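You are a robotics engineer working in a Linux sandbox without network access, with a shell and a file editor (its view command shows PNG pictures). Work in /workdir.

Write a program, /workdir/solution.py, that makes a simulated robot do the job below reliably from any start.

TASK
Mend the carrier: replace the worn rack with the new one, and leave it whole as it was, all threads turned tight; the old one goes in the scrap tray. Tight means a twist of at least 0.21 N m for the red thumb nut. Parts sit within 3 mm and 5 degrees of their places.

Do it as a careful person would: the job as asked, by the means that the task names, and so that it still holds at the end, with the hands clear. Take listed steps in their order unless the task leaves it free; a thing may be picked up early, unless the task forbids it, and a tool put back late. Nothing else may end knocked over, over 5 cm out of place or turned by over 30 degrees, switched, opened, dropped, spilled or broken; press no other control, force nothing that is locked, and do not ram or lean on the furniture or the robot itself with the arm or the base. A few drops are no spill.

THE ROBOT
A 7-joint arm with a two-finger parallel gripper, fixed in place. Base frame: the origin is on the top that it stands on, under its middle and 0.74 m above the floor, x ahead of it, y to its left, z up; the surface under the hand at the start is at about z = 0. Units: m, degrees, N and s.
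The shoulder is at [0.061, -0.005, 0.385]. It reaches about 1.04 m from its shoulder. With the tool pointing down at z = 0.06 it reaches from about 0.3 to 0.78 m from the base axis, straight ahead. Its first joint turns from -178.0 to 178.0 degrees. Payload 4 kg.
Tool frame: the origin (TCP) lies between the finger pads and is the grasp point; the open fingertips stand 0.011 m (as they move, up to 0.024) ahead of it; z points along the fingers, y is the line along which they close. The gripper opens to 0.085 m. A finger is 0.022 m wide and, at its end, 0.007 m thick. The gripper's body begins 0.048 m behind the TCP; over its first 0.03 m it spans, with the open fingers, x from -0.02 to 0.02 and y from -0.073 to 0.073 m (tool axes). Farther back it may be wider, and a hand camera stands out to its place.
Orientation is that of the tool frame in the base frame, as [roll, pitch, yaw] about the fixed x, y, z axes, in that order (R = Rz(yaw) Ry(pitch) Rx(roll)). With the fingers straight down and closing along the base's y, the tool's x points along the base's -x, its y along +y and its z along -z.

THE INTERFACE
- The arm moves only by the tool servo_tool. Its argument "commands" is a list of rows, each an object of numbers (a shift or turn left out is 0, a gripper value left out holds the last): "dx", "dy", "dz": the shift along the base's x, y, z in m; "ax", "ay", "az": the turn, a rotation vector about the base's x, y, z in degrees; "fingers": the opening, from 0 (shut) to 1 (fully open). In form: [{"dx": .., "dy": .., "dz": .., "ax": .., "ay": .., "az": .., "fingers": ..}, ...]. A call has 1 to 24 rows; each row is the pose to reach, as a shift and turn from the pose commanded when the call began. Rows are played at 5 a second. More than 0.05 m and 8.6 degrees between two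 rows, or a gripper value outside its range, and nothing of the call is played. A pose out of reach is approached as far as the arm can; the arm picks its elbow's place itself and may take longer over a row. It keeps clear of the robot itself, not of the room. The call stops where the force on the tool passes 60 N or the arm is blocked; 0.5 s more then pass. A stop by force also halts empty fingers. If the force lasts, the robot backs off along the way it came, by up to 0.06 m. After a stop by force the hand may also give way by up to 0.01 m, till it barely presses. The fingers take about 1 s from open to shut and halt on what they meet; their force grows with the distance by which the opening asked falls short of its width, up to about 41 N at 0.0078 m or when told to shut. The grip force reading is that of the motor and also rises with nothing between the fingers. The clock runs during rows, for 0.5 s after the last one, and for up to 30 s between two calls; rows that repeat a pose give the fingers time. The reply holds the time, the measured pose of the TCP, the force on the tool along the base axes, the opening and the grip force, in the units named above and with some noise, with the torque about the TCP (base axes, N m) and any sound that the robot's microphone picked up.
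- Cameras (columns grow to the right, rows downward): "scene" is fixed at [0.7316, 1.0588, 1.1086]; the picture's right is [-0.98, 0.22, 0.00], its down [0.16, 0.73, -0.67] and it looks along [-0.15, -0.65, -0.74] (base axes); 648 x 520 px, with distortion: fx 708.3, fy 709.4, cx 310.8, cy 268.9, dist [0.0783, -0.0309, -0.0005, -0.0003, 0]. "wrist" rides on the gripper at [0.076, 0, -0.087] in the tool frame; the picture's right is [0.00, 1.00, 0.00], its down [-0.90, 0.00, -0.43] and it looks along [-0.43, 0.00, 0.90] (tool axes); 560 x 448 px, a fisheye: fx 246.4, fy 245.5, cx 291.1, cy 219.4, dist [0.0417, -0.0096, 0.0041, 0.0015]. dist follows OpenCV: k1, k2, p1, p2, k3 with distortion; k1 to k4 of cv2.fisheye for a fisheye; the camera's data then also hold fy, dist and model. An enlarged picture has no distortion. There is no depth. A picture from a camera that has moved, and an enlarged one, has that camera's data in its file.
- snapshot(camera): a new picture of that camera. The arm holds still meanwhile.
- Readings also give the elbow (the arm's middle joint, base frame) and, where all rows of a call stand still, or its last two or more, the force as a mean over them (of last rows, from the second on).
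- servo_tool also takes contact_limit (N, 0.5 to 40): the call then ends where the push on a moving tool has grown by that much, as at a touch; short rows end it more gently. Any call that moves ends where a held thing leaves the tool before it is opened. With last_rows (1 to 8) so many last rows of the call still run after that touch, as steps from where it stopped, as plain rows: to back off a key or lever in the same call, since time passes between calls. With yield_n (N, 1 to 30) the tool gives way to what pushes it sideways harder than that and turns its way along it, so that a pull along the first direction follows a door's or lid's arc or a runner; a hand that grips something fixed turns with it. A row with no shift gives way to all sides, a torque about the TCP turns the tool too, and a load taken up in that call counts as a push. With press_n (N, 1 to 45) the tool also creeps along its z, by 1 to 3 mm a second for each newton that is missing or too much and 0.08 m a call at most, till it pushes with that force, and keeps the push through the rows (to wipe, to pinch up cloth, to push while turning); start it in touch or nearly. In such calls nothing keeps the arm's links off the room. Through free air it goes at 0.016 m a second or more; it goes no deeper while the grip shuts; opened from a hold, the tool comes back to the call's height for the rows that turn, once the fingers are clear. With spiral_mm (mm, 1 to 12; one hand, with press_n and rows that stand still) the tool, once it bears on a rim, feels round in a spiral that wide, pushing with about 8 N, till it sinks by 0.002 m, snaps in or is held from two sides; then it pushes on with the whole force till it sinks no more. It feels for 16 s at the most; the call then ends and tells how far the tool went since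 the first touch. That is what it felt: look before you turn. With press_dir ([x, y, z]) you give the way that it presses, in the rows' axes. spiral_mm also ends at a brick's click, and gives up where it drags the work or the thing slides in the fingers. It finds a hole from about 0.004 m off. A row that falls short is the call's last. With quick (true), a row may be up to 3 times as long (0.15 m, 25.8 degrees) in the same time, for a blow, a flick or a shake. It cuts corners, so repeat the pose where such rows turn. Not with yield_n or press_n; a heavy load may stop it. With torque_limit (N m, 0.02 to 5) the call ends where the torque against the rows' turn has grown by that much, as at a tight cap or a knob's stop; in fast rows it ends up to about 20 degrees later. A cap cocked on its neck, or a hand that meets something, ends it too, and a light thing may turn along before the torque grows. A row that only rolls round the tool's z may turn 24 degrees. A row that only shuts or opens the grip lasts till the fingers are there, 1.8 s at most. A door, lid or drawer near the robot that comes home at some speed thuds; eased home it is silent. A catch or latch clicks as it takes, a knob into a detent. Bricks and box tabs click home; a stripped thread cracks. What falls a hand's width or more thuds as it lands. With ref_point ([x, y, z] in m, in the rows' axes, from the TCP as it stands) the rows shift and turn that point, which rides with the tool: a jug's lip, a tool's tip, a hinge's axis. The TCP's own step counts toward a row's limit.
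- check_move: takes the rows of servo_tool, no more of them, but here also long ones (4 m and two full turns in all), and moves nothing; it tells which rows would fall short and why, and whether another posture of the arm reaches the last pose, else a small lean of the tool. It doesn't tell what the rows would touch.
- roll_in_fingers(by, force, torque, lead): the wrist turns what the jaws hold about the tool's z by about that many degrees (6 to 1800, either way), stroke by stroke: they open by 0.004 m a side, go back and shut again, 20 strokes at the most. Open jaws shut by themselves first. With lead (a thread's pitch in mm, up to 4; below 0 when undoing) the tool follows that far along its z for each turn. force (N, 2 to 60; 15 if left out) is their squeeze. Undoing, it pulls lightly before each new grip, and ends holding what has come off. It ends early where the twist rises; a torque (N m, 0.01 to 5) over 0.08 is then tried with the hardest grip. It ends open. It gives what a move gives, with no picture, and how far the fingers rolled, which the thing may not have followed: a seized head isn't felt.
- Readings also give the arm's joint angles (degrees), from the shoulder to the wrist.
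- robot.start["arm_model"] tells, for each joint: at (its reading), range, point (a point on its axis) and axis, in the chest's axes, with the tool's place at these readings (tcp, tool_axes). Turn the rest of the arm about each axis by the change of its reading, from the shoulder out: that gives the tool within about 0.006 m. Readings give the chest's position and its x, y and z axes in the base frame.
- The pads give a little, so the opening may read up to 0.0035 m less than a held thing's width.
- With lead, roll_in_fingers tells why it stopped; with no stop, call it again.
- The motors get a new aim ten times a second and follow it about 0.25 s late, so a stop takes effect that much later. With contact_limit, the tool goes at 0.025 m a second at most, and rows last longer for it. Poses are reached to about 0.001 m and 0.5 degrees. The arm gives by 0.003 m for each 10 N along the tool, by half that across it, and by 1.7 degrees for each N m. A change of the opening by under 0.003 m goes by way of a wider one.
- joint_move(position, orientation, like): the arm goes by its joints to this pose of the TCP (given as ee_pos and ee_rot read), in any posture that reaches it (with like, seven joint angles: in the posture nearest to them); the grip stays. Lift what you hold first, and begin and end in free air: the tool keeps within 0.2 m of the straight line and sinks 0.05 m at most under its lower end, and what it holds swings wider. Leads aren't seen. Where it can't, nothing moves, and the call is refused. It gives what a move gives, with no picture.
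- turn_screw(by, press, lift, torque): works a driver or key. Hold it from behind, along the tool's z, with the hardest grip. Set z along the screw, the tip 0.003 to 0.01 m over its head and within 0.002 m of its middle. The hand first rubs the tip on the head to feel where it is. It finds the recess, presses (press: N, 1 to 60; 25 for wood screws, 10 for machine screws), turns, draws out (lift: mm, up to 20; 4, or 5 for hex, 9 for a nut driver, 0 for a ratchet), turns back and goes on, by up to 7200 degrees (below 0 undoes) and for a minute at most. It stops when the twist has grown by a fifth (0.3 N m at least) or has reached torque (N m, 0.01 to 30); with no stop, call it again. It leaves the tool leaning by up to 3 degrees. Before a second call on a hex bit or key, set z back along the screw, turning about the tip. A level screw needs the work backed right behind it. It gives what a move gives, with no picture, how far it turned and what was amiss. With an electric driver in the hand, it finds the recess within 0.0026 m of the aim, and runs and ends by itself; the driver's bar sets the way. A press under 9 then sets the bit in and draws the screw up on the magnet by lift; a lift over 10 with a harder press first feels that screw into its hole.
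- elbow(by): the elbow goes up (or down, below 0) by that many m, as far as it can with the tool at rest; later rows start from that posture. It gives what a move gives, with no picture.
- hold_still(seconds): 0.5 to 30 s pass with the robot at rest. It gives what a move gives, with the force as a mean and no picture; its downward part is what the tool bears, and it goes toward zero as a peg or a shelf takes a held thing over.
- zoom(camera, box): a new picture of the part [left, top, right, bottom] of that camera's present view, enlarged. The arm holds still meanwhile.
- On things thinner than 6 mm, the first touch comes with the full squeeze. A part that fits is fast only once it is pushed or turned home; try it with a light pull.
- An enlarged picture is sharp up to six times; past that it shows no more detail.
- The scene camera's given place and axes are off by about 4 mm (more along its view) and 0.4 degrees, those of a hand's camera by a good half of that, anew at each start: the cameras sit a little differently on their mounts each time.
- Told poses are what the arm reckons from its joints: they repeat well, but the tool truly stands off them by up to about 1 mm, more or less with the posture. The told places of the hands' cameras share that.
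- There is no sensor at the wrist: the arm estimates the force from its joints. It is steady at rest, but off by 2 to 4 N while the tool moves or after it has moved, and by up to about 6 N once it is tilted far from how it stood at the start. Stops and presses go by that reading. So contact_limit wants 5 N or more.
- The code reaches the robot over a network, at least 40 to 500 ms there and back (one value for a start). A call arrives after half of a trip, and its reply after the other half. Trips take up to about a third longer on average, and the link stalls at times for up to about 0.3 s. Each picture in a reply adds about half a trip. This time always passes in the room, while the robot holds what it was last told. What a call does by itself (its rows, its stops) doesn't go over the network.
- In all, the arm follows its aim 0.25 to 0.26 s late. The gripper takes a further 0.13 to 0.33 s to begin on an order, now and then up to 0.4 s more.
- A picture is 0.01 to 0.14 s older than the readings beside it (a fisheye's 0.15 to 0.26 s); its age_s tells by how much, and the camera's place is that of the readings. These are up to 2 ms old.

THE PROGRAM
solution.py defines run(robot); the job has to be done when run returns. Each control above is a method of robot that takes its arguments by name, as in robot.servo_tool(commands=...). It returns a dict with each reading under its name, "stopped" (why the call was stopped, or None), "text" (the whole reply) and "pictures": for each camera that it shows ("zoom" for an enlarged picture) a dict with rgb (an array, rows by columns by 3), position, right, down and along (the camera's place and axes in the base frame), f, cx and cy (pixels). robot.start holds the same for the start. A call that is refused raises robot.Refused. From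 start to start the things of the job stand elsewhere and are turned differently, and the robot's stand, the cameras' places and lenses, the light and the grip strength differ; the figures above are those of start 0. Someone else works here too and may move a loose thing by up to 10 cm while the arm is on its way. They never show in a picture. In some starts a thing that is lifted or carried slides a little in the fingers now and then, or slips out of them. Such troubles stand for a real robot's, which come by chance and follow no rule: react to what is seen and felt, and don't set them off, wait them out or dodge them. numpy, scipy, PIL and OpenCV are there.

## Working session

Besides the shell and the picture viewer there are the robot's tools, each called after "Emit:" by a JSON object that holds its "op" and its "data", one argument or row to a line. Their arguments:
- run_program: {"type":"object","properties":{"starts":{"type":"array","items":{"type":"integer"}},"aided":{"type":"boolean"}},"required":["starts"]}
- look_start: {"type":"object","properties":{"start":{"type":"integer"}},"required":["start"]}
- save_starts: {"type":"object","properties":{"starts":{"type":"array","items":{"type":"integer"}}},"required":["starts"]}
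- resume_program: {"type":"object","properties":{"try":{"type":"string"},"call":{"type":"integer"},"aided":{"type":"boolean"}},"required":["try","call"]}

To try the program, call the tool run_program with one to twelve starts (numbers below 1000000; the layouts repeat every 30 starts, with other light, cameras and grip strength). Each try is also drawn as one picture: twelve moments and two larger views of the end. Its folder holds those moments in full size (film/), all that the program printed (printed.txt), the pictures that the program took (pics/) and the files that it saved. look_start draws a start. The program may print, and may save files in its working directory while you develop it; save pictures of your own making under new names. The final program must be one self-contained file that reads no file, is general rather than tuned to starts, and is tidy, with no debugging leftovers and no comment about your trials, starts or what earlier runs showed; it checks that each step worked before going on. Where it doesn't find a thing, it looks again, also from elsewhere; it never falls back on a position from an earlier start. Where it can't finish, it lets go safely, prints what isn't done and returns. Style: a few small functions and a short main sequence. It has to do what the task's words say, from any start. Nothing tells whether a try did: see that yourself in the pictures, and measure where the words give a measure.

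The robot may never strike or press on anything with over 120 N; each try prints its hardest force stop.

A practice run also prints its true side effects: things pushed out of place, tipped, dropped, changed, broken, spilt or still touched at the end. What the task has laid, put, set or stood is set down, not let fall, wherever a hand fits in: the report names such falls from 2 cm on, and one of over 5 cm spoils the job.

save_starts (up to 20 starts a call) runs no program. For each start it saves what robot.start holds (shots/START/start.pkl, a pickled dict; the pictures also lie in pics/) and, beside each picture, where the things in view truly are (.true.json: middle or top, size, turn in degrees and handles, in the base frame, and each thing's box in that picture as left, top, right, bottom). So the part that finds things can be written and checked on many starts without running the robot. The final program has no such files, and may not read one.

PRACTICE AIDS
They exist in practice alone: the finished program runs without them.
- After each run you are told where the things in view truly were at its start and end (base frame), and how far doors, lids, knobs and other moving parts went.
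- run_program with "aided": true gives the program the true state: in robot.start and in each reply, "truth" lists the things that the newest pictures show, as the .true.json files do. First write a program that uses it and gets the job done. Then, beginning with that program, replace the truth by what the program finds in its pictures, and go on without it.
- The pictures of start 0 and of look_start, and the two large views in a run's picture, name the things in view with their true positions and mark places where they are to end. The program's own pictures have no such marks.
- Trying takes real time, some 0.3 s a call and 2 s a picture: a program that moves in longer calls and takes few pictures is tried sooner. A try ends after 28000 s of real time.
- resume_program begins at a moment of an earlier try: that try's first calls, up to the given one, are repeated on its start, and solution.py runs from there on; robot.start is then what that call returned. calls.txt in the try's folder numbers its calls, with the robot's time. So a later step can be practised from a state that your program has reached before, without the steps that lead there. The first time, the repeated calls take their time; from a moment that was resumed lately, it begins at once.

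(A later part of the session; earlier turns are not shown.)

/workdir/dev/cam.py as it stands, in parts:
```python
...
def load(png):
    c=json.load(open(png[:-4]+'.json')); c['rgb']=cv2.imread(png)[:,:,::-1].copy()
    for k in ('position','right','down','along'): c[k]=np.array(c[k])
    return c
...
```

```bash
cd /workdir && wc -l dev/*.py && cat dev/sol.py
```

```text
   59 dev/base.py
   22 dev/cam.py
   41 dev/debug.py
   11 dev/mont.py
   10 dev/show.py
   18 dev/show2.py
  828 dev/sol.py
   18 dev/t.py
  149 dev/vis.py
   10 dev/x1.py
 1166 total
"""Mend the rack carrier: nuts and blocks off, worn rack to the tray, new rack on, all back and tight.

Lengths are in m and angles in degrees. A pose is a 4 x 4 matrix in the base frame; that of a
part has its origin in the middle of its foot and its x along its length.
"""
from collections import namedtuple
from dataclasses import dataclass
from itertools import chain

import cv2
import numpy as np
from scipy.optimize import least_squares
from scipy.spatial.transform import Rotation

# The robot
SHOULDER = np.array([0.06, 0.0, 0.385])
HAND_LENGTH, ARM_REACH, FULL_OPENING = 0.3095, 0.722, 0.085
PLATE = np.array([[-0.11, -0.14], [0.13, 0.22]])  # corners of its stand's plate, which overhangs the bench
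GRIP_HEIGHT = 0.0275  # TCP over the foot of a gripped part: the fingertips stay clear of what it rests on
CARRY_HEIGHT, LOOKOUT_HEIGHT = 0.115, 0.36

# The carrier
STUD_X, STUD_TOP, TOOTH_X = 0.1225, 0.071, 0.0335
RACK_SEAT, BLOCK_SEAT, NUT_SEAT, TRAY_FLOOR = 0.022, 0.034, 0.058, 0.004
PITCH, STROKE, TIGHT = 0.00125, 280, 0.42

X, Y, Z = np.eye(3)


class Mishap(Exception):
    """A step went wrong and is worth trying anew."""


class Unfinished(Exception):
    """The job cannot go on."""


# ---------------------------------------------------------------- geometry

def turn(vector):
    return Rotation.from_rotvec(vector, degrees=True).as_matrix()


def turn_of(matrix):
    return Rotation.from_matrix(matrix[:3, :3]).as_rotvec(degrees=True)


def pose_at(position, yaw=0.0):
    return moved(np.eye(4), position, yaw * Z)


def moved(pose, shift, rotation=(0, 0, 0)):
    """The pose shifted, and turned about its own origin, along the outer axes."""
    out = pose.copy()
    out[:3, :3], out[:3, 3] = turn(rotation) @ pose[:3, :3], pose[:3, 3] + shift
    return out


def at_height(pose, z):
    return moved(pose, (z - pose[2, 3]) * Z)


def placed(pose, points):
    return points @ pose[:3, :3].T + pose[:3, 3]


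def yaw_of(pose):
    return np.degrees(np.arctan2(pose[1, 0], pose[0, 0]))


def tilt_of(pose):
    return np.degrees(np.arccos(min(abs(pose[2, 2]), 1.0)))


def bearing(pose):
    return np.degrees(np.arctan2(pose[1, 3], pose[0, 3] - SHOULDER[0]))


def apart(a, b):
    return np.linalg.norm(a[:2, 3] - b[:2, 3])


def wrapped(angle, period=360):
    return (angle + period / 2) % period - period / 2


def facing(pose, yaw, period):
    """Of the poses that a symmetric part cannot tell apart, the one whose yaw is nearest to this."""
    return moved(pose, 0, (yaw + wrapped(yaw_of(pose) - yaw, period) - yaw_of(pose)) * Z)


def hand_over(pose, height=GRIP_HEIGHT, offset=0.0):
    """The hand pointing down at a part, its camera on the part's +x side."""
    return pose @ moved(np.eye(4), [offset, 0, height], 180 * X)


def lean_needed(tool):
    """How far a hand that points down has to lean outward to get there."""
    radius = np.linalg.norm(tool[:2, 3] - SHOULDER[:2])
    for lean in range(40):
        wrist = [radius, tool[2, 3] - SHOULDER[2]] + HAND_LENGTH * np.array([-np.sin(np.radians(lean)), np.cos(np.radians(lean))])
        if np.linalg.norm(wrist) < ARM_REACH:
            break
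    return lean


def leaning(tool):
    return moved(tool, 0, -lean_needed(tool) * turn(bearing(tool) * Z) @ Y)


def off_plate(points):
    return np.min(np.linalg.norm(points[:, :2] - np.clip(points[:, :2], *PLATE), axis=1))


# ---------------------------------------------------------------- shapes
# An edge sample is four vectors: its point, its direction, and the normals of the two faces that
# meet there. It shows as an outline where just one of the two faces the camera.

def prism(profile, width, step):
    """Edges of a profile in x and z, listed clockwise, drawn out along y."""
    corners = np.array([[x, 0, z] for x, z in profile], float)
    runs = np.roll(corners, -1, 0) - corners
    lengths = np.linalg.norm(runs, axis=1)
    runs /= lengths[:, None]
    faces, edges = np.cross(runs, Y), []
    for i, corner in enumerate(corners):
        for s in np.arange(step, lengths[i] - step / 2, step):
            edges += [[corner + s * runs[i] + side * width / 2, runs[i], faces[i], side] for side in (Y, -Y)]
        if faces[i - 1] @ runs[i] < 0:
            across = np.arange(step, width - step / 2, step) - width / 2
            edges += [[corner + y * Y, Y, faces[i - 1], faces[i]] for y in across]
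    return np.array(edges)


def box(length, width, height, step):
    return prism([(-length / 2, 0), (-length / 2, height), (length / 2, height), (length / 2, 0)], width, step)


def circle(x, z, radius, count):
    """A level circle that always shows."""
    spokes = [turn(angle * Z) @ X for angle in np.linspace(0, 360, count, endpoint=False)]
    return np.array([[[x, 0, z] + radius * spoke, np.cross(Z, spoke), Z, -Z] for spoke in spokes])


def rack_edges():
    half = [(22, 36), (45, 36), (67, 14), (89, 36), (100.5, 36), (100.5, 12), (144, 12), (144, 0)]
    profile = np.array([(-x, z) for x, z in half[::-1]] + [(0, 14)] + half) / 1000
    return np.vstack([prism(profile, 0.034, 0.003)] + [circle(x, 0.012, 0.0044, 24) for x in (-STUD_X, STUD_X)])


Kind = namedtuple("Kind", "tint length width height period edges")
NUT = Kind("red", 0.03, 0.03, 0.016, 1, np.vstack(
    [circle(0, 0.016, 0.01505, 60), circle(0, 0.0162, 0.00575, 36), circle(0, 0.0162, 0.0042, 24)]))
BLOCK = Kind("green", 0.042, 0.042, 0.024, 90, np.vstack([box(0.0414, 0.0414, 0.0237, 0.002), circle(0, 0.024, 0.0058, 24)]))
NEW_RACK = Kind("white", 0.288, 0.034, 0.036, 180, rack_edges())
WORN_RACK = NEW_RACK._replace(tint="yellow")
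TRAY = Kind("red", 0.35, 0.11, 0.035, 180, box(0.35, 0.11, 0.035, 0.01))


@dataclass(eq=False)
class Thing:
    name: str
    kind: Kind
    pose: np.ndarray = None


def spine(kind, pose):
    """Points along the middle line of a thing."""
    return placed(pose, np.linspace(-0.5, 0.5, 15)[:, None] * (kind.length - kind.width) * X)


# ---------------------------------------------------------------- pictures

def project(pic, points):
    axes = np.array([pic["right"], pic["down"], pic["along"]])
    x, y, z = np.moveaxis((points - pic["position"]) @ axes.T, -1, 0)
    d = pic.get("dist")
    if pic.get("model") == "fisheye":
        r = np.hypot(x, y) + 1e-12
        t = np.minimum(np.arctan2(r, z), 1.5)
        k = t * (1 + d[0] * t**2 + d[1] * t**4 + d[2] * t**6 + d[3] * t**8) / r
        x, y = x * k, y * k
    else:
        x, y = x / np.maximum(z, 1e-3), y / np.maximum(z, 1e-3)
        if d is not None:
            r = np.minimum(x * x + y * y, 1.0)
            k = 1 + d[0] * r + d[1] * r**2 + d[4] * r**3
            x, y = (x * k + 2 * d[2] * x * y + d[3] * (r + 2 * x * x),
                    y * k + 2 * d[3] * x * y + d[2] * (r + 2 * y * y))
    return np.stack([pic["cx"] + pic["f"] * x, pic["cy"] + pic.get("fy", pic["f"]) * y], -1)


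def sample(image, pixels):
    pixels = np.clip(pixels, -9, 9999).astype(np.float32)
    return cv2.remap(image, pixels[..., 0], pixels[..., 1], cv2.INTER_LINEAR)


def tinted(pic, tint):
    """How much of a colour each pixel has, from 0 to 1, with the camera's cast taken out."""
    rgb = cv2.GaussianBlur(pic["rgb"].astype(np.float32), (0, 0), 0.7) + 8
    level = rgb.mean(2)
    grey = (np.ptp(rgb, axis=2) < 0.3 * level) & (level > 55) & (level < 200)
    cast = np.median(rgb[grey] / level[grey, None], 0) if grey.any() else 1.0
    r, g, b = np.moveaxis(rgb / cast**0.8, -1, 0)
    share = {"red": (r - np.maximum(g, b)) / r * 5 - 0.6,
             "green": (g - np.maximum(r, b)) / g * 8 - 0.3,
             "yellow": np.minimum((g - b) / g * 5 - 0.5, 1.5 - np.abs(r / g - 1.12) * 5),
             "white": np.log(rgb.min(2) / 263) * 1.3 + 1}[tint]
    return np.clip(share, 0, 1).astype(np.float32)


def spot(pic, kind, around, span, taken=()):
    """The rough pose of the best patch of a kind's colour and size near a pose, or None.

    Patches on the thick lines in taken, each given as (points, width), are passed over.
    """
    cell = max(span / 150, 0.002)
    middle = int(span / cell)
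    steps = np.arange(-middle, middle + 1) * cell
    x, y = np.meshgrid(steps + around[0, 3], steps + around[1, 3])
    plan = sample(tinted(pic, kind.tint), project(pic, np.dstack([x, y, 0 * x + around[2, 3] + 0.6 * kind.height])))
    for points, width in taken:
        ends = np.round((points[[0, -1], :2] - around[:2, 3]) / cell).astype(int) + middle
        cv2.line(plan, ends[0], ends[1], 0, int(width / cell))
    length, width, band = kind.length / cell, kind.width / cell, 0.008 / cell + 1
    gap = band + 0.1 * width
    best, found = 0.22, None
    for yaw in range(0, kind.period, 2):
        turned = cv2.warpAffine(plan, cv2.getRotationMatrix2D((middle, middle), yaw, 1), plan.shape)
        inside, sides, ends = (cv2.blur(turned, (int(a) | 1, int(b) | 1))
                               for a, b in ((length, width), (length, band), (band, width)))
        beside = ([np.roll(sides, way * round(width / 2 + gap), 0) for way in (-1, 1)]
                  + [np.roll(ends, way * round(length / 2 + gap), 1) for way in (-1, 1)])
        score = inside - 0.7 * np.max(beside, 0) - 0.3 * np.mean(beside, 0)
        row, column = np.unravel_index(np.argmax(score), score.shape)
        if score[row, column] > best:
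            best = score[row, column]
            found = pose_at(around[:3, 3] + turn(yaw * Z) @ [steps[column], steps[row], 0], yaw)
    log('spot', kind.tint, round(float(best), 2), show(found))  # DEBUG
    return found


def outline(pic, kind, pose):
    """The edge samples that show: their points on the part, their pixels and their normals there."""
    points = placed(pose, kind.edges[:, 0])
    runs, first, second = np.moveaxis(kind.edges[:, 1:] @ pose[:3, :3].T, 1, 0)
    view, pixels = pic["position"] - points, project(pic, points)
    shows = np.sum(view * first, 1) * np.sum(view * second, 1) < 0
    shows &= np.all((pixels > 4) & (pixels < np.array(pic["rgb"].shape[1::-1]) - 5), 1)
    runs = project(pic, points + 1e-4 * runs) - pixels
    normals = runs[:, ::-1] * [1, -1] / (np.linalg.norm(runs, axis=1, keepdims=True) + 1e-12)
    return kind.edges[shows, 0], pixels[shows], normals[shows]


def contrast(pic, pixels, normals, blur):
    image = cv2.GaussianBlur(pic["rgb"].astype(np.float32), (0, 0), blur)
    return np.linalg.norm(sample(image, pixels + blur * normals) - sample(image, pixels - blur * normals), axis=-1)


def pixels_per_metre(pic, pose):
    return pic["f"] / np.linalg.norm(pose[:3, 3] - pic["position"])


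def slide(pic, kind, pose, reach, axes=(X, Y)):
    """The pose shifted along two axes to where its outline lies best on the picture's edges."""
    points, _, normals = outline(pic, kind, pose)
    if len(points) < 20:
        return pose
    steps = np.linspace(-reach, reach, 31)
    shifts = np.array([a * axes[0] + b * axes[1] for a in steps for b in steps])
    pixels = project(pic, placed(pose, points) + shifts[:, None])
    edge = contrast(pic, pixels, normals, max(1.0, pixels_per_metre(pic, pose) * reach / 20))
    return moved(pose, shifts[np.argmax(np.mean(edge / (edge + 30), 1))])


def edge_gaps(pic, pixels, normals, span):
    """How far along each normal the picture's edge lies, and how far that can be trusted."""
    offsets = np.linspace(-span, span, 41)
    edge = contrast(pic, pixels[:, None] + offsets[:, None] * normals[:, None], normals[:, None], 0.8)
    peak = offsets[np.argmax(edge * np.exp(-0.5 * (offsets / span) ** 2), 1)]
    edge *= np.abs(offsets - peak[:, None]) < 1.5
    mass = np.maximum(edge - 0.6 * edge.max(1, keepdims=True), 0) + 1e-9
    return mass @ offsets / mass.sum(1), np.clip((edge.max(1) - 8) / 20, 0, 1)


def fit(pic, kind, guess, leeway):
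    """The pose that lays the outline on the picture's edges, and the share of it that then agrees.

    leeway is how far the guess may be off: three shifts and three turns along its own axes.
    """
    def trial(change):
        return guess @ moved(np.eye(4), *(change * leeway).reshape(2, 3))

    def misses(change):
        return np.sum((project(pic, placed(trial(change), points)) - pixels) * normals, 1) - gaps

    change, scale = np.zeros(6), pixels_per_metre(pic, guess)
    for span in np.geomspace(max(scale * (0.001 + 0.015 * kind.length), 3), 2.5, 6):
        points, pixels, normals = outline(pic, kind, trial(change))
        if len(points) < 20:
            return guess, 0.0
        gaps, trust = edge_gaps(pic, pixels, normals, span)
        change = least_squares(lambda c: np.r_[misses(c) * trust, 0.3 * c], change, loss="cauchy", f_scale=span / 5).x
    agrees = (np.abs(misses(change)) < 0.7 + 0.00015 * scale) & (trust > 0.3)
    log_fit(pic, kind, trial(change), pixels, agrees, change * leeway)  # DEBUG
    return trial(change), np.mean(agrees)


RESTING = np.array([0.003, 0.003, 0.001, 0.1, 0.1, 3])
FLOATING = np.array([0.003, 0.003, 0.003, 0.1, 0.1, 0.1])
GRIPPED = np.array([0.003, 0.001, 0.003, 0.5, 3, 0.3])


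# ---------------------------------------------------------------- the hand

class Hand:
    """The arm's moves in poses, and its camera."""

    def __init__(self, robot):
        self.robot = robot
        self.note(robot.start)
        self.aim = self.pose
        self.lens = self.carried(robot.start["pictures"]["wrist"], np.linalg.inv(self.pose))
        self.mount = np.eye(4)  # how the camera sits off its told place, in the tool frame

    def note(self, reply):
        self.reply = reply
        self.pose = pose_at(reply["ee_pos"])
        self.pose[:3, :3] = Rotation.from_euler("xyz", reply["ee_rot"], degrees=True).as_matrix()
        return reply

    def play(self, poses, openings=None, **limits):
        """One call through these poses; returns why it stopped, if it did."""
        rows = []
        for i, pose in enumerate(poses):
            step = np.r_[pose[:3, 3] - self.aim[:3, 3], turn_of(pose[:3, :3] @ self.aim[:3, :3].T)]
            rows.append(dict(zip(("dx", "dy", "dz", "ax", "ay", "az"), step.tolist())))
            if openings and i in openings:
                rows[-1]["fingers"] = min(openings[i] / FULL_OPENING, 1.0)
        reply = self.note(self.robot.servo_tool(commands=rows, **limits))
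        stopped = reply["stopped"] or ("out of reach" in reply["text"] and apart(self.pose, poses[-1]) > 0.003 and "out of reach")
        self.aim = self.pose if stopped else poses[-1]
        return stopped

    def path(self, goal, pace):
        """Poses on the straight way to the goal, turning the way that the last joint has room for."""
        shift, rotation = goal[:3, 3] - self.aim[:3, 3], turn_of(goal[:3, :3] @ self.aim[:3, :3].T)
        last_joint = self.reply["joint angles"][6] + rotation[2] - bearing(goal) + bearing(self.aim)
        if abs(last_joint) > 180 and abs(rotation[2]) > 60:
< truncated lines 362-474 >
...UT_SEAT])

    def tops(unknown):
        mount = moved(np.eye(4), unknown[:3], unknown[3:6])
        mount[:3, 3] += hand.lens["position"] - mount[:3, :3] @ hand.lens["position"]
        return mount, np.array([placed(tool @ mount, top) for _, tool, top, _ in sights])

    def misses(unknown):
        mount, seen = tops(unknown)
        out = [unknown[:3] / 0.003, unknown[3:6] / 0.3]
        for (index, tool, _, _), top in zip(sights, seen):
            miss, ray = top - [*unknown[6 + 2 * index:8 + 2 * index], NUT_SEAT + NUT.height], top - placed(tool, hand.lens["position"])
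            out.append((miss - 0.7 * ray * (miss @ ray) / (ray @ ray)) / 0.00025)
        return np.concatenate(out)

    solution = least_squares(misses, np.r_[np.zeros(6), nuts[0][:2, 3], nuts[1][:2, 3]], x_scale=[0.001] * 3 + [0.1] * 3 + [0.001] * 4)
    hand.mount, seen = tops(solution.x)
    log('mount', solution.x[:3] * 1000, solution.x[3:6], 'nuts', solution.x[6:], 'res', solution.fun[6:].round(1), 'seen', seen.ravel())  # DEBUG
    log_save('sights', (sights, hand.lens["position"]))  # DEBUG
    if np.abs(solution.fun[6:]).max() > 5:
        raise Mishap("the sightings of the nuts disagree")
    run = seen[1] - seen[0]
    yaw = np.degrees(np.arctan2(run[1], run[0]))
    job.carrier = pose_at([*seen[:2, :2].mean(0), RACK_SEAT], yaw)
    job.studs = [pose_at([*seen[i, :2], 0], yaw) for i in (3, 2)]
    job.worn.pose = job.carrier
    for stud, nut, block in zip(job.studs, job.nuts, job.blocks):
        nut.pose, block.pose = at_height(stud, NUT_SEAT), at_height(stud, BLOCK_SEAT)


def find_carrier(job):
    """Turn the camera outward, high over the bench, then find the carrier by its worn rack."""
    hand, middle = job.hand, pose_at([0.42, 0.15, RACK_SEAT])
    hand.move(at_height(hand.aim, max(hand.aim[2, 3], LOOKOUT_HEIGHT)))
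    hand.move(hand_over(pose_at([0.45, 0.2, 0], 30), LOOKOUT_HEIGHT))
    hand.note(job.robot.elbow(by=0.2))
    for pic in chain([hand.look()], wide_views(job)):
        rough = spot(pic, WORN_RACK._replace(length=0.2), middle, 0.65)
        if rough is not None and lean_needed(rough) == 0 and off_plate(spine(WORN_RACK, rough)) > 0.05:
            try:
                return measure_carrier(job, facing(rough, bearing(rough), 180))
            except Mishap as why:
                print("Looking again:", why)
    raise Unfinished("the carrier was not found")


def inspect(job, thing, rough):
    """Go over a rough pose, following the thing if it lies elsewhere; returns its pose or None."""
    hand, kind = job.hand, thing.kind
    height = 0.2 if kind.length > 0.1 else CARRY_HEIGHT
    taken = [(points, width + 0.01) for points, width in job.others(thing)]
    for _ in range(3):
        view = facing(at_height(rough, 0), bearing(rough) if kind.length > 0.1 else yaw_of(job.carrier), kind.period)
        if off_plate(view[None, :3, 3]) < 0.02 or lean_needed(view) > 35:
            return None
        hand.travel(leaning(hand_over(view, height, TOOTH_X * (kind.length > 0.1))))
        pic = hand.look()
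        rough = spot(pic, kind, view, 0.3, taken)
        if rough is None:
            return None
        if apart(rough, view) < 0.03:
            break
    rough = facing(rough, yaw_of(view), kind.period)
    if kind.length < 0.1:
        pic = hand.look(kind, rough)
    pose, agreement = fit(pic, kind, slide(pic, kind, rough, 0.008), RESTING)
    return pose_at([*pose[:2, 3], 0], yaw_of(pose)) if agreement > 0.45 else None


def locate(job, thing):
    """Measure where a loose thing lies now: first where it was last, then wherever it shows."""
    taken = [(points, width + 0.04) for points, width in job.others(thing)]
    spotted = (spot(pic, thing.kind, pose_at([0.42, 0.15, 0]), 0.65, taken) for pic in wide_views(job))
    for rough in chain([thing.pose], spotted):
        pose = None if rough is None else inspect(job, thing, rough)
        if pose is not None:
            thing.pose = pose
            log('located', thing.name, show(pose))  # DEBUG
            return
    raise Unfinished(f"{thing.name} was not found")


def free_place(job, thing, near):
    """The nearest place by the carrier with room for the thing and the fingers."""
    back = np.sign((np.linalg.inv(job.carrier) @ job.tray.pose)[1, 3])
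    places = [at_height(job.carrier @ pose_at([x, back * y, 0]), 0) for x in np.arange(-0.2, 0.21, 0.02)
              for y in (0.11, 0.09, -0.09, -0.11, -0.14, -0.17, -0.2, -0.23)]
    others = job.others(thing)

    def room(place):
        points = spine(thing.kind, place)
        gaps = [np.linalg.norm(points[:, None, :2] - line[:, :2], axis=2).min() - width / 2 for line, width in others]
        return min(*gaps, off_plate(points) - 0.06)

    places = [p for p in places if 0.28 < np.linalg.norm(p[:2, 3] - SHOULDER[:2]) < 0.66]
    return min(places, key=lambda place: apart(place, near) + 20 * max(0.06 - room(place), 0))


# ---------------------------------------------------------------- handling

def close_on(job, thing, tool):
    """Come down round the thing and shut the fingers."""
    hand = job.hand
    hand.travel(at_height(tool, tool[2, 3] + 0.045), opening=thing.kind.width + 0.022)
    if hand.lower(tool[2, 3]) and hand.pose[2, 3] > tool[2, 3] + 0.002:
        raise Mishap(f"the fingers met something on the way to {thing.name}")
    hand.move(tool)
    hand.grip(0)
    if not hand.holds(thing.kind):
        raise Mishap(f"the fingers missed {thing.name}")
    job.held = np.linalg.inv(hand.pose) @ thing.pose
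    pitch = turn_of(job.held @ hand_over(np.eye(4)))[1]
    job.held = moved(hand_over(np.eye(4), 0), job.held[:3, 3] * [1, 0, 1], pitch * Y)


def pick_up(job, thing):
    """Take a thing from the bench, leaning the hand if it lies far off."""
    hand = job.hand
    locate(job, thing)
    tool = hand_over(thing.pose, offset=TOOTH_X * (thing.kind.length > 0.1))
    if lean_needed(tool) and thing.kind.length > 0.1:
        tool = hand_over(thing.pose, offset=-TOOTH_X)
    tool = leaning(tool)
    close_on(job, thing, moved(tool, 0.035 * abs(tool[2, 1]) * Z + 0.011 * abs(tool[2, 0]) * Z - 0.012 * tool[:3, 2] * [1, 1, 0]))
    away = turn(bearing(tool) * Z) @ X
    out = next(d for d in np.arange(0, 0.3, 0.01) if off_plate(spine(thing.kind, thing.pose) + d * away) > 0.035)
    if out:
        hand.move(moved(hand.aim, 0.01 * Z))
        hand.move(moved(hand.aim, out * away), pace=0.015)
    hand.move(at_height(hand.aim, CARRY_HEIGHT), pace=0.025)


def check_hold(job, thing):
    """Measure how the thing sits in the fingers now."""
    hand = job.hand
    if not hand.holds(thing.kind):
        raise Mishap(f"{thing.name} is not in the fingers")
    guess = hand.pose @ job.held
    pic = hand.look(thing.kind, guess)
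    pose, agreement = fit(pic, thing.kind, slide(pic, thing.kind, guess, 0.008, (hand.pose[:3, 0], Z)), GRIPPED)
    log('held', thing.name, show(np.linalg.inv(hand.pose) @ pose @ hand_over(np.eye(4), 0)), round(agreement, 2))  # DEBUG
    if agreement < 0.3:
        raise Mishap(f"{thing.name} cannot be made out in the fingers")
    job.held = np.linalg.inv(hand.pose) @ pose


def let_go(job, thing, pose):
    hand = job.hand
    hand.grip(thing.kind.width + 0.012)
    thing.pose, job.held = pose, None
    hand.move(at_height(hand.aim, max(hand.aim[2, 3] + 0.02, CARRY_HEIGHT)))


def put_down(job, thing, place):
    """Set the held thing down level at this place."""
    hand = job.hand
    hand.travel(at_height(place @ np.linalg.inv(job.held), CARRY_HEIGHT))
    check_hold(job, thing)
    tool = place @ np.linalg.inv(job.held)
    hand.move(moved(tool, (0.04 if place[2, 3] else 0.015) * Z), pace=0.025)
    if not hand.lower(tool[2, 3] - 0.005) or hand.pose[2, 3] > tool[2, 3] + 0.004:
        raise Mishap(f"{thing.name} did not come to rest")
    let_go(job, thing, place)


def set_aside(job, thing):
    put_down(job, thing, free_place(job, thing, job.hand.pose))


def recover(job, thing):
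    """After a mishap: set down what is still held, or note where it was lost."""
    hand = job.hand
    hand.move(at_height(hand.aim, max(hand.aim[2, 3], CARRY_HEIGHT)), pace=0.015)
    if job.held is not None and hand.holds(thing.kind):
        set_aside(job, thing)
    elif job.held is not None:
        thing.pose = pose_at([*(hand.pose @ job.held)[:2, 3], 0], yaw_of(hand.pose))
        job.held = None
        hand.grip(FULL_OPENING)


def persist(job, step, thing, *details):
    """Do a step with a thing, starting it anew after a mishap."""
    for attempt in range(7):
        try:
            if attempt:
                recover(job, thing)
            log('STEP', step.__name__, thing.name, attempt)  # DEBUG
            return step(job, thing, *details)
        except Mishap as why:
            print("Trying again:", why)
    raise Unfinished(f"{thing.name} kept going amiss")


def draw_off(job, thing, offset=0.0):
    """Grip a part on its studs and draw it straight off."""
    close_on(job, thing, hand_over(thing.pose, offset=offset))
    job.hand.move(at_height(job.hand.aim, CARRY_HEIGHT), pace=0.008)


def lower_onto_stud(job, thing, seat):
    """Line the held part up over its seat and lower it; returns how far over the seat it stops."""
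    hand = job.hand
    hover = at_height(seat, STUD_TOP + 0.008)
    hand.travel(hover @ np.linalg.inv(job.held), settle=3)
    for _ in range(3):
        check_hold(job, thing)
        now = hand.pose @ job.held
        if tilt_of(job.held) > 2.5 or abs(job.held[2, 3] - GRIP_HEIGHT) > 0.003:
            raise Mishap(f"{thing.name} has slid in the fingers")
        miss = hover[:3, 3] - now[:3, 3]
        spin = wrapped(yaw_of(seat) - yaw_of(now)) * (thing.kind is not NUT)
        log('align', miss * 1000, spin)  # DEBUG
        if np.linalg.norm(miss[:2]) + abs(np.radians(spin)) * thing.kind.length / 2 < 0.0005:
            break
        hand.move(moved(hand.aim, miss, spin * Z), settle=3)
    bottom = seat[2, 3] + job.held[2, 3]
    for force in (7, 12):
        hand.lower(bottom - 0.004, force)
        log('lowered', (hand.pose[2, 3] - bottom) * 1000)  # DEBUG
        if hand.pose[2, 3] < bottom + (0.0095 if thing.kind is NUT else 0.0015):
            break
    return hand.pose[2, 3] - bottom


# ---------------------------------------------------------------- screwing

def roll(hand, angle, before=(), openings=None, **limits):
    """Turn the hand about its own axis, anticlockwise as seen from above."""
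    count = int(abs(angle) / 23.5) + 1
    return [moved(hand.aim, 0, angle * (i + 1) / count * Z) for i in range(count)]


def stroke(job, stud, z, way):
    """Take a new grip on the nut and turn it: way is 1 to undo and -1 to do up."""
    hand = job.hand
    start = hand_over(pose_at(stud[:3, 3], bearing(stud) - way * STROKE / 2), z)
    hand.grip(NUT.width + 0.012)
    back = wrapped(yaw_of(start) - bearing(stud)) - wrapped(yaw_of(hand.aim) - bearing(stud))
    poses = roll(hand, back) + [start] * 2
    stopped = hand.play(poses, {len(poses) - 1: 0})
    if stopped or not hand.holds(NUT):
        raise Mishap(stopped or "the fingers missed the nut")
    stopped = hand.play(roll(hand, way * STROKE))
    if stopped:
        raise Mishap(stopped)


def comes_free(hand):
    """Whether the gripped nut follows a light pull."""
    before, height = hand.aim, hand.pose[2, 3]
    hand.move(at_height(before, height + 0.003), settle=2)
    if hand.pose[2, 3] > height + 0.0018 and hand.holds(NUT):
        return True
    hand.move(before)
    return False


def unscrew(job, nut, stud):
    hand = job.hand
    close_on(job, nut, hand_over(nut.pose))
    for count in range(1, 14):
        stroke(job, stud, nut.pose[2, 3] + GRIP_HEIGHT + 0.0003, 1)
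        nut.pose = moved(nut.pose, PITCH * STROKE / 360 * Z * (count < 9))
        if nut.pose[2, 3] > NUT_SEAT + 0.007 and comes_free(hand):
            hand.move(at_height(hand.aim, CARRY_HEIGHT), pace=0.01)
            return
    raise Mishap(f"{nut.name} does not come off")


def screw_down(job, nut, stud):
    hand = job.hand
    z = hand.pose[2, 3]
    hand.move(at_height(hand.aim, z - 0.001))
    hand.play(roll(hand, -STROKE / 2 - wrapped(yaw_of(hand.aim) - bearing(stud))))
    lead = PITCH * STROKE / 360
    z -= lead
    while z > NUT_SEAT + GRIP_HEIGHT + lead:
        z -= lead
        stroke(job, stud, z, -1)
    job.held = None
    hand.grip(NUT.width + 0.012)
    hand.play(roll(hand, STROKE / 2))
    log('nut z', show(sight_nut(hand, at_height(stud, NUT_SEAT))))  # DEBUG
    hand.grip(0)
    for _ in range(3):
        reply = hand.note(job.robot.roll_in_fingers(by=720, lead=1000 * PITCH, torque=TIGHT))
        hand.aim = hand.pose
        if reply["stopped"]:
            break
    log('nut z', show(sight_nut(hand, at_height(stud, NUT_SEAT))))  # DEBUG
    let_go(job, nut, at_height(stud, NUT_SEAT))


# ---------------------------------------------------------------- the steps

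def on_carrier(thing):
    return thing.pose[2, 3] > 0.01


def bring_near(job, rack):
    """See that the rack lies where the hand can take it upright."""
    locate(job, rack)
    if lean_needed(hand_over(rack.pose, offset=TOOTH_X)):
        pick_up(job, rack)
        set_aside(job, rack)


def remove_nut(job, nut, stud):
    if on_carrier(nut):
        unscrew(job, nut, stud)
        set_aside(job, nut)


def remove_block(job, block):
    if on_carrier(block):
        draw_off(job, block)
        set_aside(job, block)


def scrap(job, rack):
    locate(job, job.tray)
    if on_carrier(rack):
        draw_off(job, rack, -TOOTH_X)
    else:
        pick_up(job, rack)
    place = at_height(facing(job.tray.pose, yaw_of(job.carrier), 180), TRAY_FLOOR)
    put_down(job, rack, place @ pose_at(-0.012 * X))


def fit_part(job, thing, seat):
    pick_up(job, thing)
    if lower_onto_stud(job, thing, seat) > 0.0015:
        raise Mishap(f"{thing.name} did not go down onto its seat")
    let_go(job, thing, seat)


def fit_nut(job, nut, stud):
    pick_up(job, nut)
    if lower_onto_stud(job, nut, at_height(stud, NUT_SEAT)) > 0.0105:
        raise Mishap(f"{nut.name} did not go over its stud")
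    screw_down(job, nut, stud)


def mend(job):
    find_carrier(job)
    locate(job, job.tray)
    persist(job, bring_near, job.new)
    for nut, block, stud in zip(job.nuts, job.blocks, job.studs):
        persist(job, remove_nut, nut, stud)
        persist(job, remove_block, block)
    persist(job, scrap, job.worn)
    persist(job, fit_part, job.new, job.carrier)
    for block, stud in zip(job.blocks, job.studs):
        persist(job, fit_part, block, at_height(stud, BLOCK_SEAT))
    for nut, stud in zip(job.nuts, job.studs):
        persist(job, fit_nut, nut, stud)


def run(robot):
    job = Job(robot)
    try:
        mend(job)
        print("The carrier is mended.")
    except (Unfinished, Mishap) as why:
        print("Not done:", why)
    job.hand.move(at_height(job.hand.aim, 0.2))
```

```bash
cd /workdir && cat dev/debug.py dev/build.sh dev/x1.py dev/lg.sh dev/mont.py; ls runs; nproc; free -g
```

```text
# ======== development wrapper
import pickle as _pk, time as _time
np.set_printoptions(precision=4, suppress=True, linewidth=250)
_S = {'n': 0, 't': 0.0, 'truth': None, 'fit': 0}
def log(*a): print(f"[{_S['n']} {_S['t']:.0f}s]", *a)
def show(p):
    if p is None: return 'None'
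    return f"({p[0,3]*1000:.1f},{p[1,3]*1000:.1f},{p[2,3]*1000:.1f}|" + ','.join(f'{a:.2f}' for a in Rotation.from_matrix(p[:3,:3]).as_euler('xyz',degrees=True)) + ')'
def log_save(name, data): _pk.dump(data, open(f"{name}.pkl", 'wb'))
def log_fit(pic, kind, pose, pixels, agrees, change):
    _S['fit'] += 1
    names = {'red': 'red thumb nut' if kind.length < .1 else 'scrap tray', 'green': 'green end block', 'white': 'rack', 'yellow': 'worn rack'}
    tr = ''
    c = placed(pose, kind.height / 2 * Z)
    ts = [t for t in (_S['truth'] or []) if t['name'] == names[kind.tint]]
    if ts:
        t = min(ts, key=lambda t: np.linalg.norm(np.array(t['centre']) - c))
        tr = f"ERR {np.round((c - t['centre']) * 1000, 1)} yaw {wrapped(yaw_of(pose) - t['yaw'], kind.period):.1f} tilt {t['tilt']}"
    log(f"fit{_S['fit']}", kind.tint, show(pose), f'q={np.mean(agrees):.2f} n={len(agrees)}', tr)
    im = pic['rgb'][:, :, ::-1].copy()
    for p, g in zip(pixels, agrees): cv2.circle(im, tuple(np.round(p * 16).astype(int)), 16, (255, 0, 0) if g else (0, 0, 255), -1, cv2.LINE_AA, 4)
    cv2.imwrite(f"fit{_S['fit']:03d}_{_S['n']}.jpg", im)
    _pk.dump(({k: v for k, v in pic.items() if k != 'rgb'}, kind.tint, kind.length, pose, ts), open(f"fit{_S['fit']:03d}_{_S['n']}.pkl", 'wb'))
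class _Proxy:
    def __init__(s, robot): s._r = robot; s.start = robot.start; s.Refused = robot.Refused
    def __getattr__(s, name):
        def call(**kw):
            r = getattr(s._r, name)(**kw); _S['n'] += 1
            if r.get('pictures'): _S['truth'] = r.get('truth')
            if 'ee_pos' in r:
                _S['t'] = r['time']
                skip = ('elbow', 'chest', 'joints allow', 'time')
                txt = '|'.join(l for l in r['text'].split('\n') if not l.startswith(skip))
                for a, b in [('ee_', ''), ('joint angles', 'q'), ('ft_force', 'F'), ('finger_force', 'ff'), ('opening', 'op'), ('mean force', 'MF'), ('torque:', 'T:'), (', ', ','), (': ', ':'), ("; the commanded pose now lies on the row's line,as far along as the tool got", '')]: txt = txt.replace(a, b)
                log('##', name[:5], len(kw.get('commands', [])), txt)
            return r
        return call
_run = run
def run(robot): _run(_Proxy(robot))
cd /workdir; cat dev/sol.py dev/debug.py $1 > solution.py; python3 -c "import solution" && rm -rf __pycache__
def mend(job):
    find_carrier(job)
    locate(job, job.tray)
    def shuffle(job, rack):
        pick_up(job, rack)
        job.hand.travel(at_height(job.carrier @ np.linalg.inv(job.held), CARRY_HEIGHT))
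        check_hold(job, rack)
        set_aside(job, rack)
    persist(job, bring_near, job.new)
    persist(job, shuffle, job.new)
grep '##' $1/printed.txt | sed -e 's/ft_force/F/; s/finger_force/ff/; s/opening/op/; s/mean force/MF/; s/torque/T/; s/time: //; s/, /,/g; s/ | /|/g; s/## //; s/: /:/g' | cut -c1-${2:-250}
import sys,cv2,numpy as np
out=sys.argv[1]; n=int(sys.argv[2]); fs=sys.argv[3:]
ims=[cv2.imread(f) for f in fs]
h,w=ims[0].shape[:2]
import os
sc=float(os.environ.get('SC',1))
h=int(h*sc);w=int(w*sc)
ims=[cv2.resize(i,(w,h),interpolation=cv2.INTER_AREA) for i in ims]
for i,f in zip(ims,fs): cv2.putText(i,'/'.join(f.split('/')[-3::2])[-34:],(4,14),0,0.45,(0,255,255),1)
while len(ims)%n: ims.append(np.zeros_like(ims[0]))
cv2.imwrite(out,np.vstack([np.hstack(ims[k:k+n]) for k in range(0,len(ims),n)]))
003_start23
004_start23
005_start23
006_start23
007_start11
007_start7
008_start11
009_start14
009_start18
009_start23
009_start3
009_start5
009_start7
2
               total        used        free      shared  buff/cache   available
Mem:               3           0           3           0           0           3
Swap:              0           0           0
```

```bash
cd /workdir && sed -n 285,450p dev/sol.py
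```

```text
def fit(pic, kind, guess, leeway):
    """The pose that lays the outline on the picture's edges, and the share of it that then agrees.

    leeway is how far the guess may be off: three shifts and three turns along its own axes.
    """
    def trial(change):
        return guess @ moved(np.eye(4), *(change * leeway).reshape(2, 3))

    def misses(change):
        return np.sum((project(pic, placed(trial(change), points)) - pixels) * normals, 1) - gaps

    change, scale = np.zeros(6), pixels_per_metre(pic, guess)
    for span in np.geomspace(max(scale * (0.001 + 0.015 * kind.length), 3), 2.5, 6):
        points, pixels, normals = outline(pic, kind, trial(change))
        if len(points) < 20:
            return guess, 0.0
        gaps, trust = edge_gaps(pic, pixels, normals, span)
        change = least_squares(lambda c: np.r_[misses(c) * trust, 0.3 * c], change, loss="cauchy", f_scale=span / 5).x
    agrees = (np.abs(misses(change)) < 0.7 + 0.00015 * scale) & (trust > 0.3)
    log_fit(pic, kind, trial(change), pixels, agrees, change * leeway)  # DEBUG
    return trial(change), np.mean(agrees)


RESTING = np.array([0.003, 0.003, 0.001, 0.1, 0.1, 3])
FLOATING = np.array([0.003, 0.003, 0.003, 0.1, 0.1, 0.1])
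GRIPPED = np.array([0.003, 0.001, 0.003, 0.5, 3, 0.3])


# ---------------------------------------------------------------- the hand

class Hand:
    """The arm's moves in poses, and its camera."""

    def __init__(self, robot):
        self.robot = robot
        self.note(robot.start)
        self.aim = self.pose
        self.lens = self.carried(robot.start["pictures"]["wrist"], np.linalg.inv(self.pose))
        self.mount = np.eye(4)  # how the camera sits off its told place, in the tool frame

    def note(self, reply):
        self.reply = reply
        self.pose = pose_at(reply["ee_pos"])
        self.pose[:3, :3] = Rotation.from_euler("xyz", reply["ee_rot"], degrees=True).as_matrix()
        return reply

    def play(self, poses, openings=None, **limits):
        """One call through these poses; returns why it stopped, if it did."""
        rows = []
        for i, pose in enumerate(poses):
            step = np.r_[pose[:3, 3] - self.aim[:3, 3], turn_of(pose[:3, :3] @ self.aim[:3, :3].T)]
            rows.append(dict(zip(("dx", "dy", "dz", "ax", "ay", "az"), step.tolist())))
            if openings and i in openings:
                rows[-1]["fingers"] = min(openings[i] / FULL_OPENING, 1.0)
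        reply = self.note(self.robot.servo_tool(commands=rows, **limits))
        stopped = reply["stopped"] or ("out of reach" in reply["text"] and apart(self.pose, poses[-1]) > 0.003 and "out of reach")
        self.aim = self.pose if stopped else poses[-1]
        return stopped

    def path(self, goal, pace):
        """Poses on the straight way to the goal, turning the way that the last joint has room for."""
        shift, rotation = goal[:3, 3] - self.aim[:3, 3], turn_of(goal[:3, :3] @ self.aim[:3, :3].T)
        last_joint = self.reply["joint angles"][6] + rotation[2] - bearing(goal) + bearing(self.aim)
        if abs(last_joint) > 180 and abs(rotation[2]) > 60:
            rotation *= 1 - 360 / np.linalg.norm(rotation)
        count = int(max(np.linalg.norm(shift) / pace, np.linalg.norm(rotation) / 8)) + 1
        return [moved(self.aim, shift * part, rotation * part) for part in np.arange(1, count + 1) / count]

    def move(self, goal, pace=0.035, settle=0, opening=None):
        """A move through free air."""
        poses = self.path(goal, pace) + [goal] * settle
        for first in range(0, len(poses), 24):
            stopped = self.play(poses[first:first + 24], opening and {0: opening})
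            if stopped:
                raise Mishap(stopped)

    def travel(self, goal, settle=2, opening=None):
        """Up, across and down to the goal."""
        height = max(goal[2, 3], CARRY_HEIGHT)
        if self.aim[2, 3] < min(height, 0.2) - 0.01:
            self.move(at_height(self.aim, min(height, 0.2)))
        if self.aim[2, 3] > height + 0.1:
            self.move(leaning(at_height(goal, self.aim[2, 3])) if tilt_of(goal) < 1 else at_height(goal, self.aim[2, 3]), opening=opening)
        elif goal[2, 3] < height - 0.01:
            self.move(at_height(goal, height), opening=opening)
        self.move(goal, settle=settle, opening=opening)

    def lower(self, z, force=6):
        """Down to this height or to the first touch; returns whether it touched."""
        stopped = self.play(self.path(at_height(self.aim, z), 0.005), contact_limit=force)
        if stopped and "force" not in stopped:
            raise Mishap(stopped)
        return bool(stopped)

    def grip(self, opening):
        self.play([self.aim], {0: opening})

    def holds(self, kind):
        return abs(self.reply["opening"] - kind.width + 0.001) < 0.0035 and self.reply["finger_force"] > 10

    @staticmethod
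    def carried(pic, pose):
        """The picture with its camera moved by this pose."""
        axes = {axis: pose[:3, :3] @ pic[axis] for axis in ("right", "down", "along")}
        return {**pic, **axes, "position": placed(pose, np.array(pic["position"]))}

    def look(self, kind=None, pose=None):
        """A picture from the hand; an enlarged one if it is of a small part."""
        if kind is None or kind.length > 0.1:
            pic = self.robot.snapshot(camera="wrist")["pictures"]["wrist"]
        else:
            lens = self.carried(self.lens, self.pose @ self.mount)
            size = np.array(lens["rgb"].shape[1::-1])
            half = size / size[1] * np.clip(pixels_per_metre(lens, pose) * (0.7 * kind.width + 0.006), 38, 150)
            middle = np.clip(project(lens, placed(pose, 0.8 * kind.height * Z)), half, size - half)
            pic = self.robot.zoom(camera="wrist", box=np.r_[middle - half, middle + half].tolist())["pictures"]["zoom"]
        return self.carried(pic, self.pose @ self.mount @ np.linalg.inv(self.pose))


# ---------------------------------------------------------------- finding things

class Job:
    """What is known of the bench."""

    def __init__(self, robot):
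        self.robot, self.hand = robot, Hand(robot)
        self.carrier = None  # the rack's seat, x pointing away from the robot
        self.studs = []
        self.nuts = [Thing(f"the {end} nut", NUT) for end in ("near", "far")]
        self.blocks = [Thing(f"the {end} block", BLOCK) for end in ("near", "far")]
        self.worn, self.new = Thing("the worn rack", WORN_RACK), Thing("the new rack", NEW_RACK)
        self.tray = Thing("the scrap tray", TRAY)
        self.held = None  # pose of the gripped part in the tool frame

    def others(self, thing):
        """The middle line and the width of everything else whose place is known."""
        things = self.nuts + self.blocks + [self.worn, self.new, self.tray]
        found = [(spine(t.kind, t.pose), t.kind.width) for t in things if t is not thing and t.pose is not None]
        return found + [(placed(self.carrier, np.linspace(-0.15, 0.15, 15)[:, None] * X), 0.052)]


def wide_views(job):
    """Pictures of the bench, from ever new places."""
    hand = job.hand
    yield job.robot.snapshot(camera="scene")["pictures"]["scene"]
    hand.move(leaning(at_height(hand.aim, max(hand.aim[2, 3], LOOKOUT_HEIGHT))))
    for angle in (30, 65, 0):
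        lookout = pose_at([SHOULDER[0], 0, 0], angle) @ pose_at(0.5 * X)
        hand.move(hand_over(lookout, LOOKOUT_HEIGHT), settle=1)
        yield hand.look()
        yield job.robot.snapshot(camera="scene")["pictures"]["scene"]


def sight_nut(hand, guess):
    pic = hand.look(NUT, guess)
    pose, agreement = fit(pic, NUT, slide(pic, NUT, guess, 0.008), FLOATING)
    if agreement < 0.45:
        raise Mishap("no nut to be seen on the stud")
    return pose


def measure_carrier(job, rough):
    """Sight the two nuts from several poses; work out where they are and how the camera sits."""
    hand = job.hand
    hand.mount = np.eye(4)
```

```bash
cd /workdir && sed -n 450,478p dev/sol.py; python3 - <<'E'
import json,glob
for s in (14,22,3,0):
    f=glob.glob(f'shots/{s}/pics/*scene.true.json') or glob.glob(f'shots/{s}/*.true.json') or glob.glob(f'shots/{s}/**/*.true.json',recursive=True)
    d=json.load(open(f[0]))
    d=d if isinstance(d,list) else d.get('things',d)
    print(s,[(t['name'],t['centre'],t.get('yaw')) for t in d if 'rack' in t['name'] or 'tray' in t['name'] or 'card' in t['name']])
E
```

```text
    hand.mount = np.eye(4)
    hand.travel(hand_over(rough, 0.14, TOOTH_X), opening=FULL_OPENING)
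    pic = hand.look()
    nuts = [spot(pic, NUT, at_height(rough @ pose_at(x * X), NUT_SEAT), 0.06) for x in (-STUD_X, STUD_X)]
    if any(nut is None for nut in nuts) or abs(apart(*nuts) - 2 * STUD_X) > 0.015:
        raise Mishap("that is not the carrier")
    sights = []
    for index, spin in ((0, None), (1, None), (1, 0), (0, 0), (0, 100), (0, -100)):
        if spin is not None:
            hand.move(hand_over(facing(nuts[index], yaw_of(rough) + spin, 1), 0.047), settle=3)
        nuts[index] = sight_nut(hand, nuts[index])
        sights.append((index, hand.pose, placed(np.linalg.inv(hand.pose) @ nuts[index], NUT.height * Z), spin))
        nuts[index] = pose_at([*nuts[index][:2, 3], NUT_SEAT])

    def tops(unknown):
        mount = moved(np.eye(4), unknown[:3], unknown[3:6])
        mount[:3, 3] += hand.lens["position"] - mount[:3, :3] @ hand.lens["position"]
        return mount, np.array([placed(tool @ mount, top) for _, tool, top, _ in sights])

    def misses(unknown):
        mount, seen = tops(unknown)
        out = [unknown[:3] / 0.003, unknown[3:6] / 0.3]
        for (index, tool, _, _), top in zip(sights, seen):
            miss, ray = top - [*unknown[6 + 2 * index:8 + 2 * index], NUT_SEAT + NUT.height], top - placed(tool, hand.lens["position"])
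            out.append((miss - 0.7 * ray * (miss @ ray) / (ray @ ray)) / 0.00025)
        return np.concatenate(out)

    solution = least_squares(misses, np.r_[np.zeros(6), nuts[0][:2, 3], nuts[1][:2, 3]], x_scale=[0.001] * 3 + [0.1] * 3 + [0.001] * 4)
    hand.mount, seen = tops(solution.x)
14 [('rack', [0.806, 0.28, 0.018], -65.0), ('worn rack', [0.541, 0.194, 0.04], -135.0), ('scrap tray', [0.424, -0.099, 0.018], -135.0)]
22 [('rack', [0.734, 0.427, 0.018], 151.0), ('worn rack', [0.435, 0.23, 0.04], -135.0), ('scrap tray', [0.318, -0.064, 0.018], -135.0)]
3 [('rack', [0.791, 0.361, 0.018], -134.0), ('worn rack', [0.506, 0.23, 0.04], -135.0)]
0 [('rack', [0.726, 0.365, 0.018], 1.0), ('worn rack', [0.506, 0.159, 0.04], -135.0)]
```

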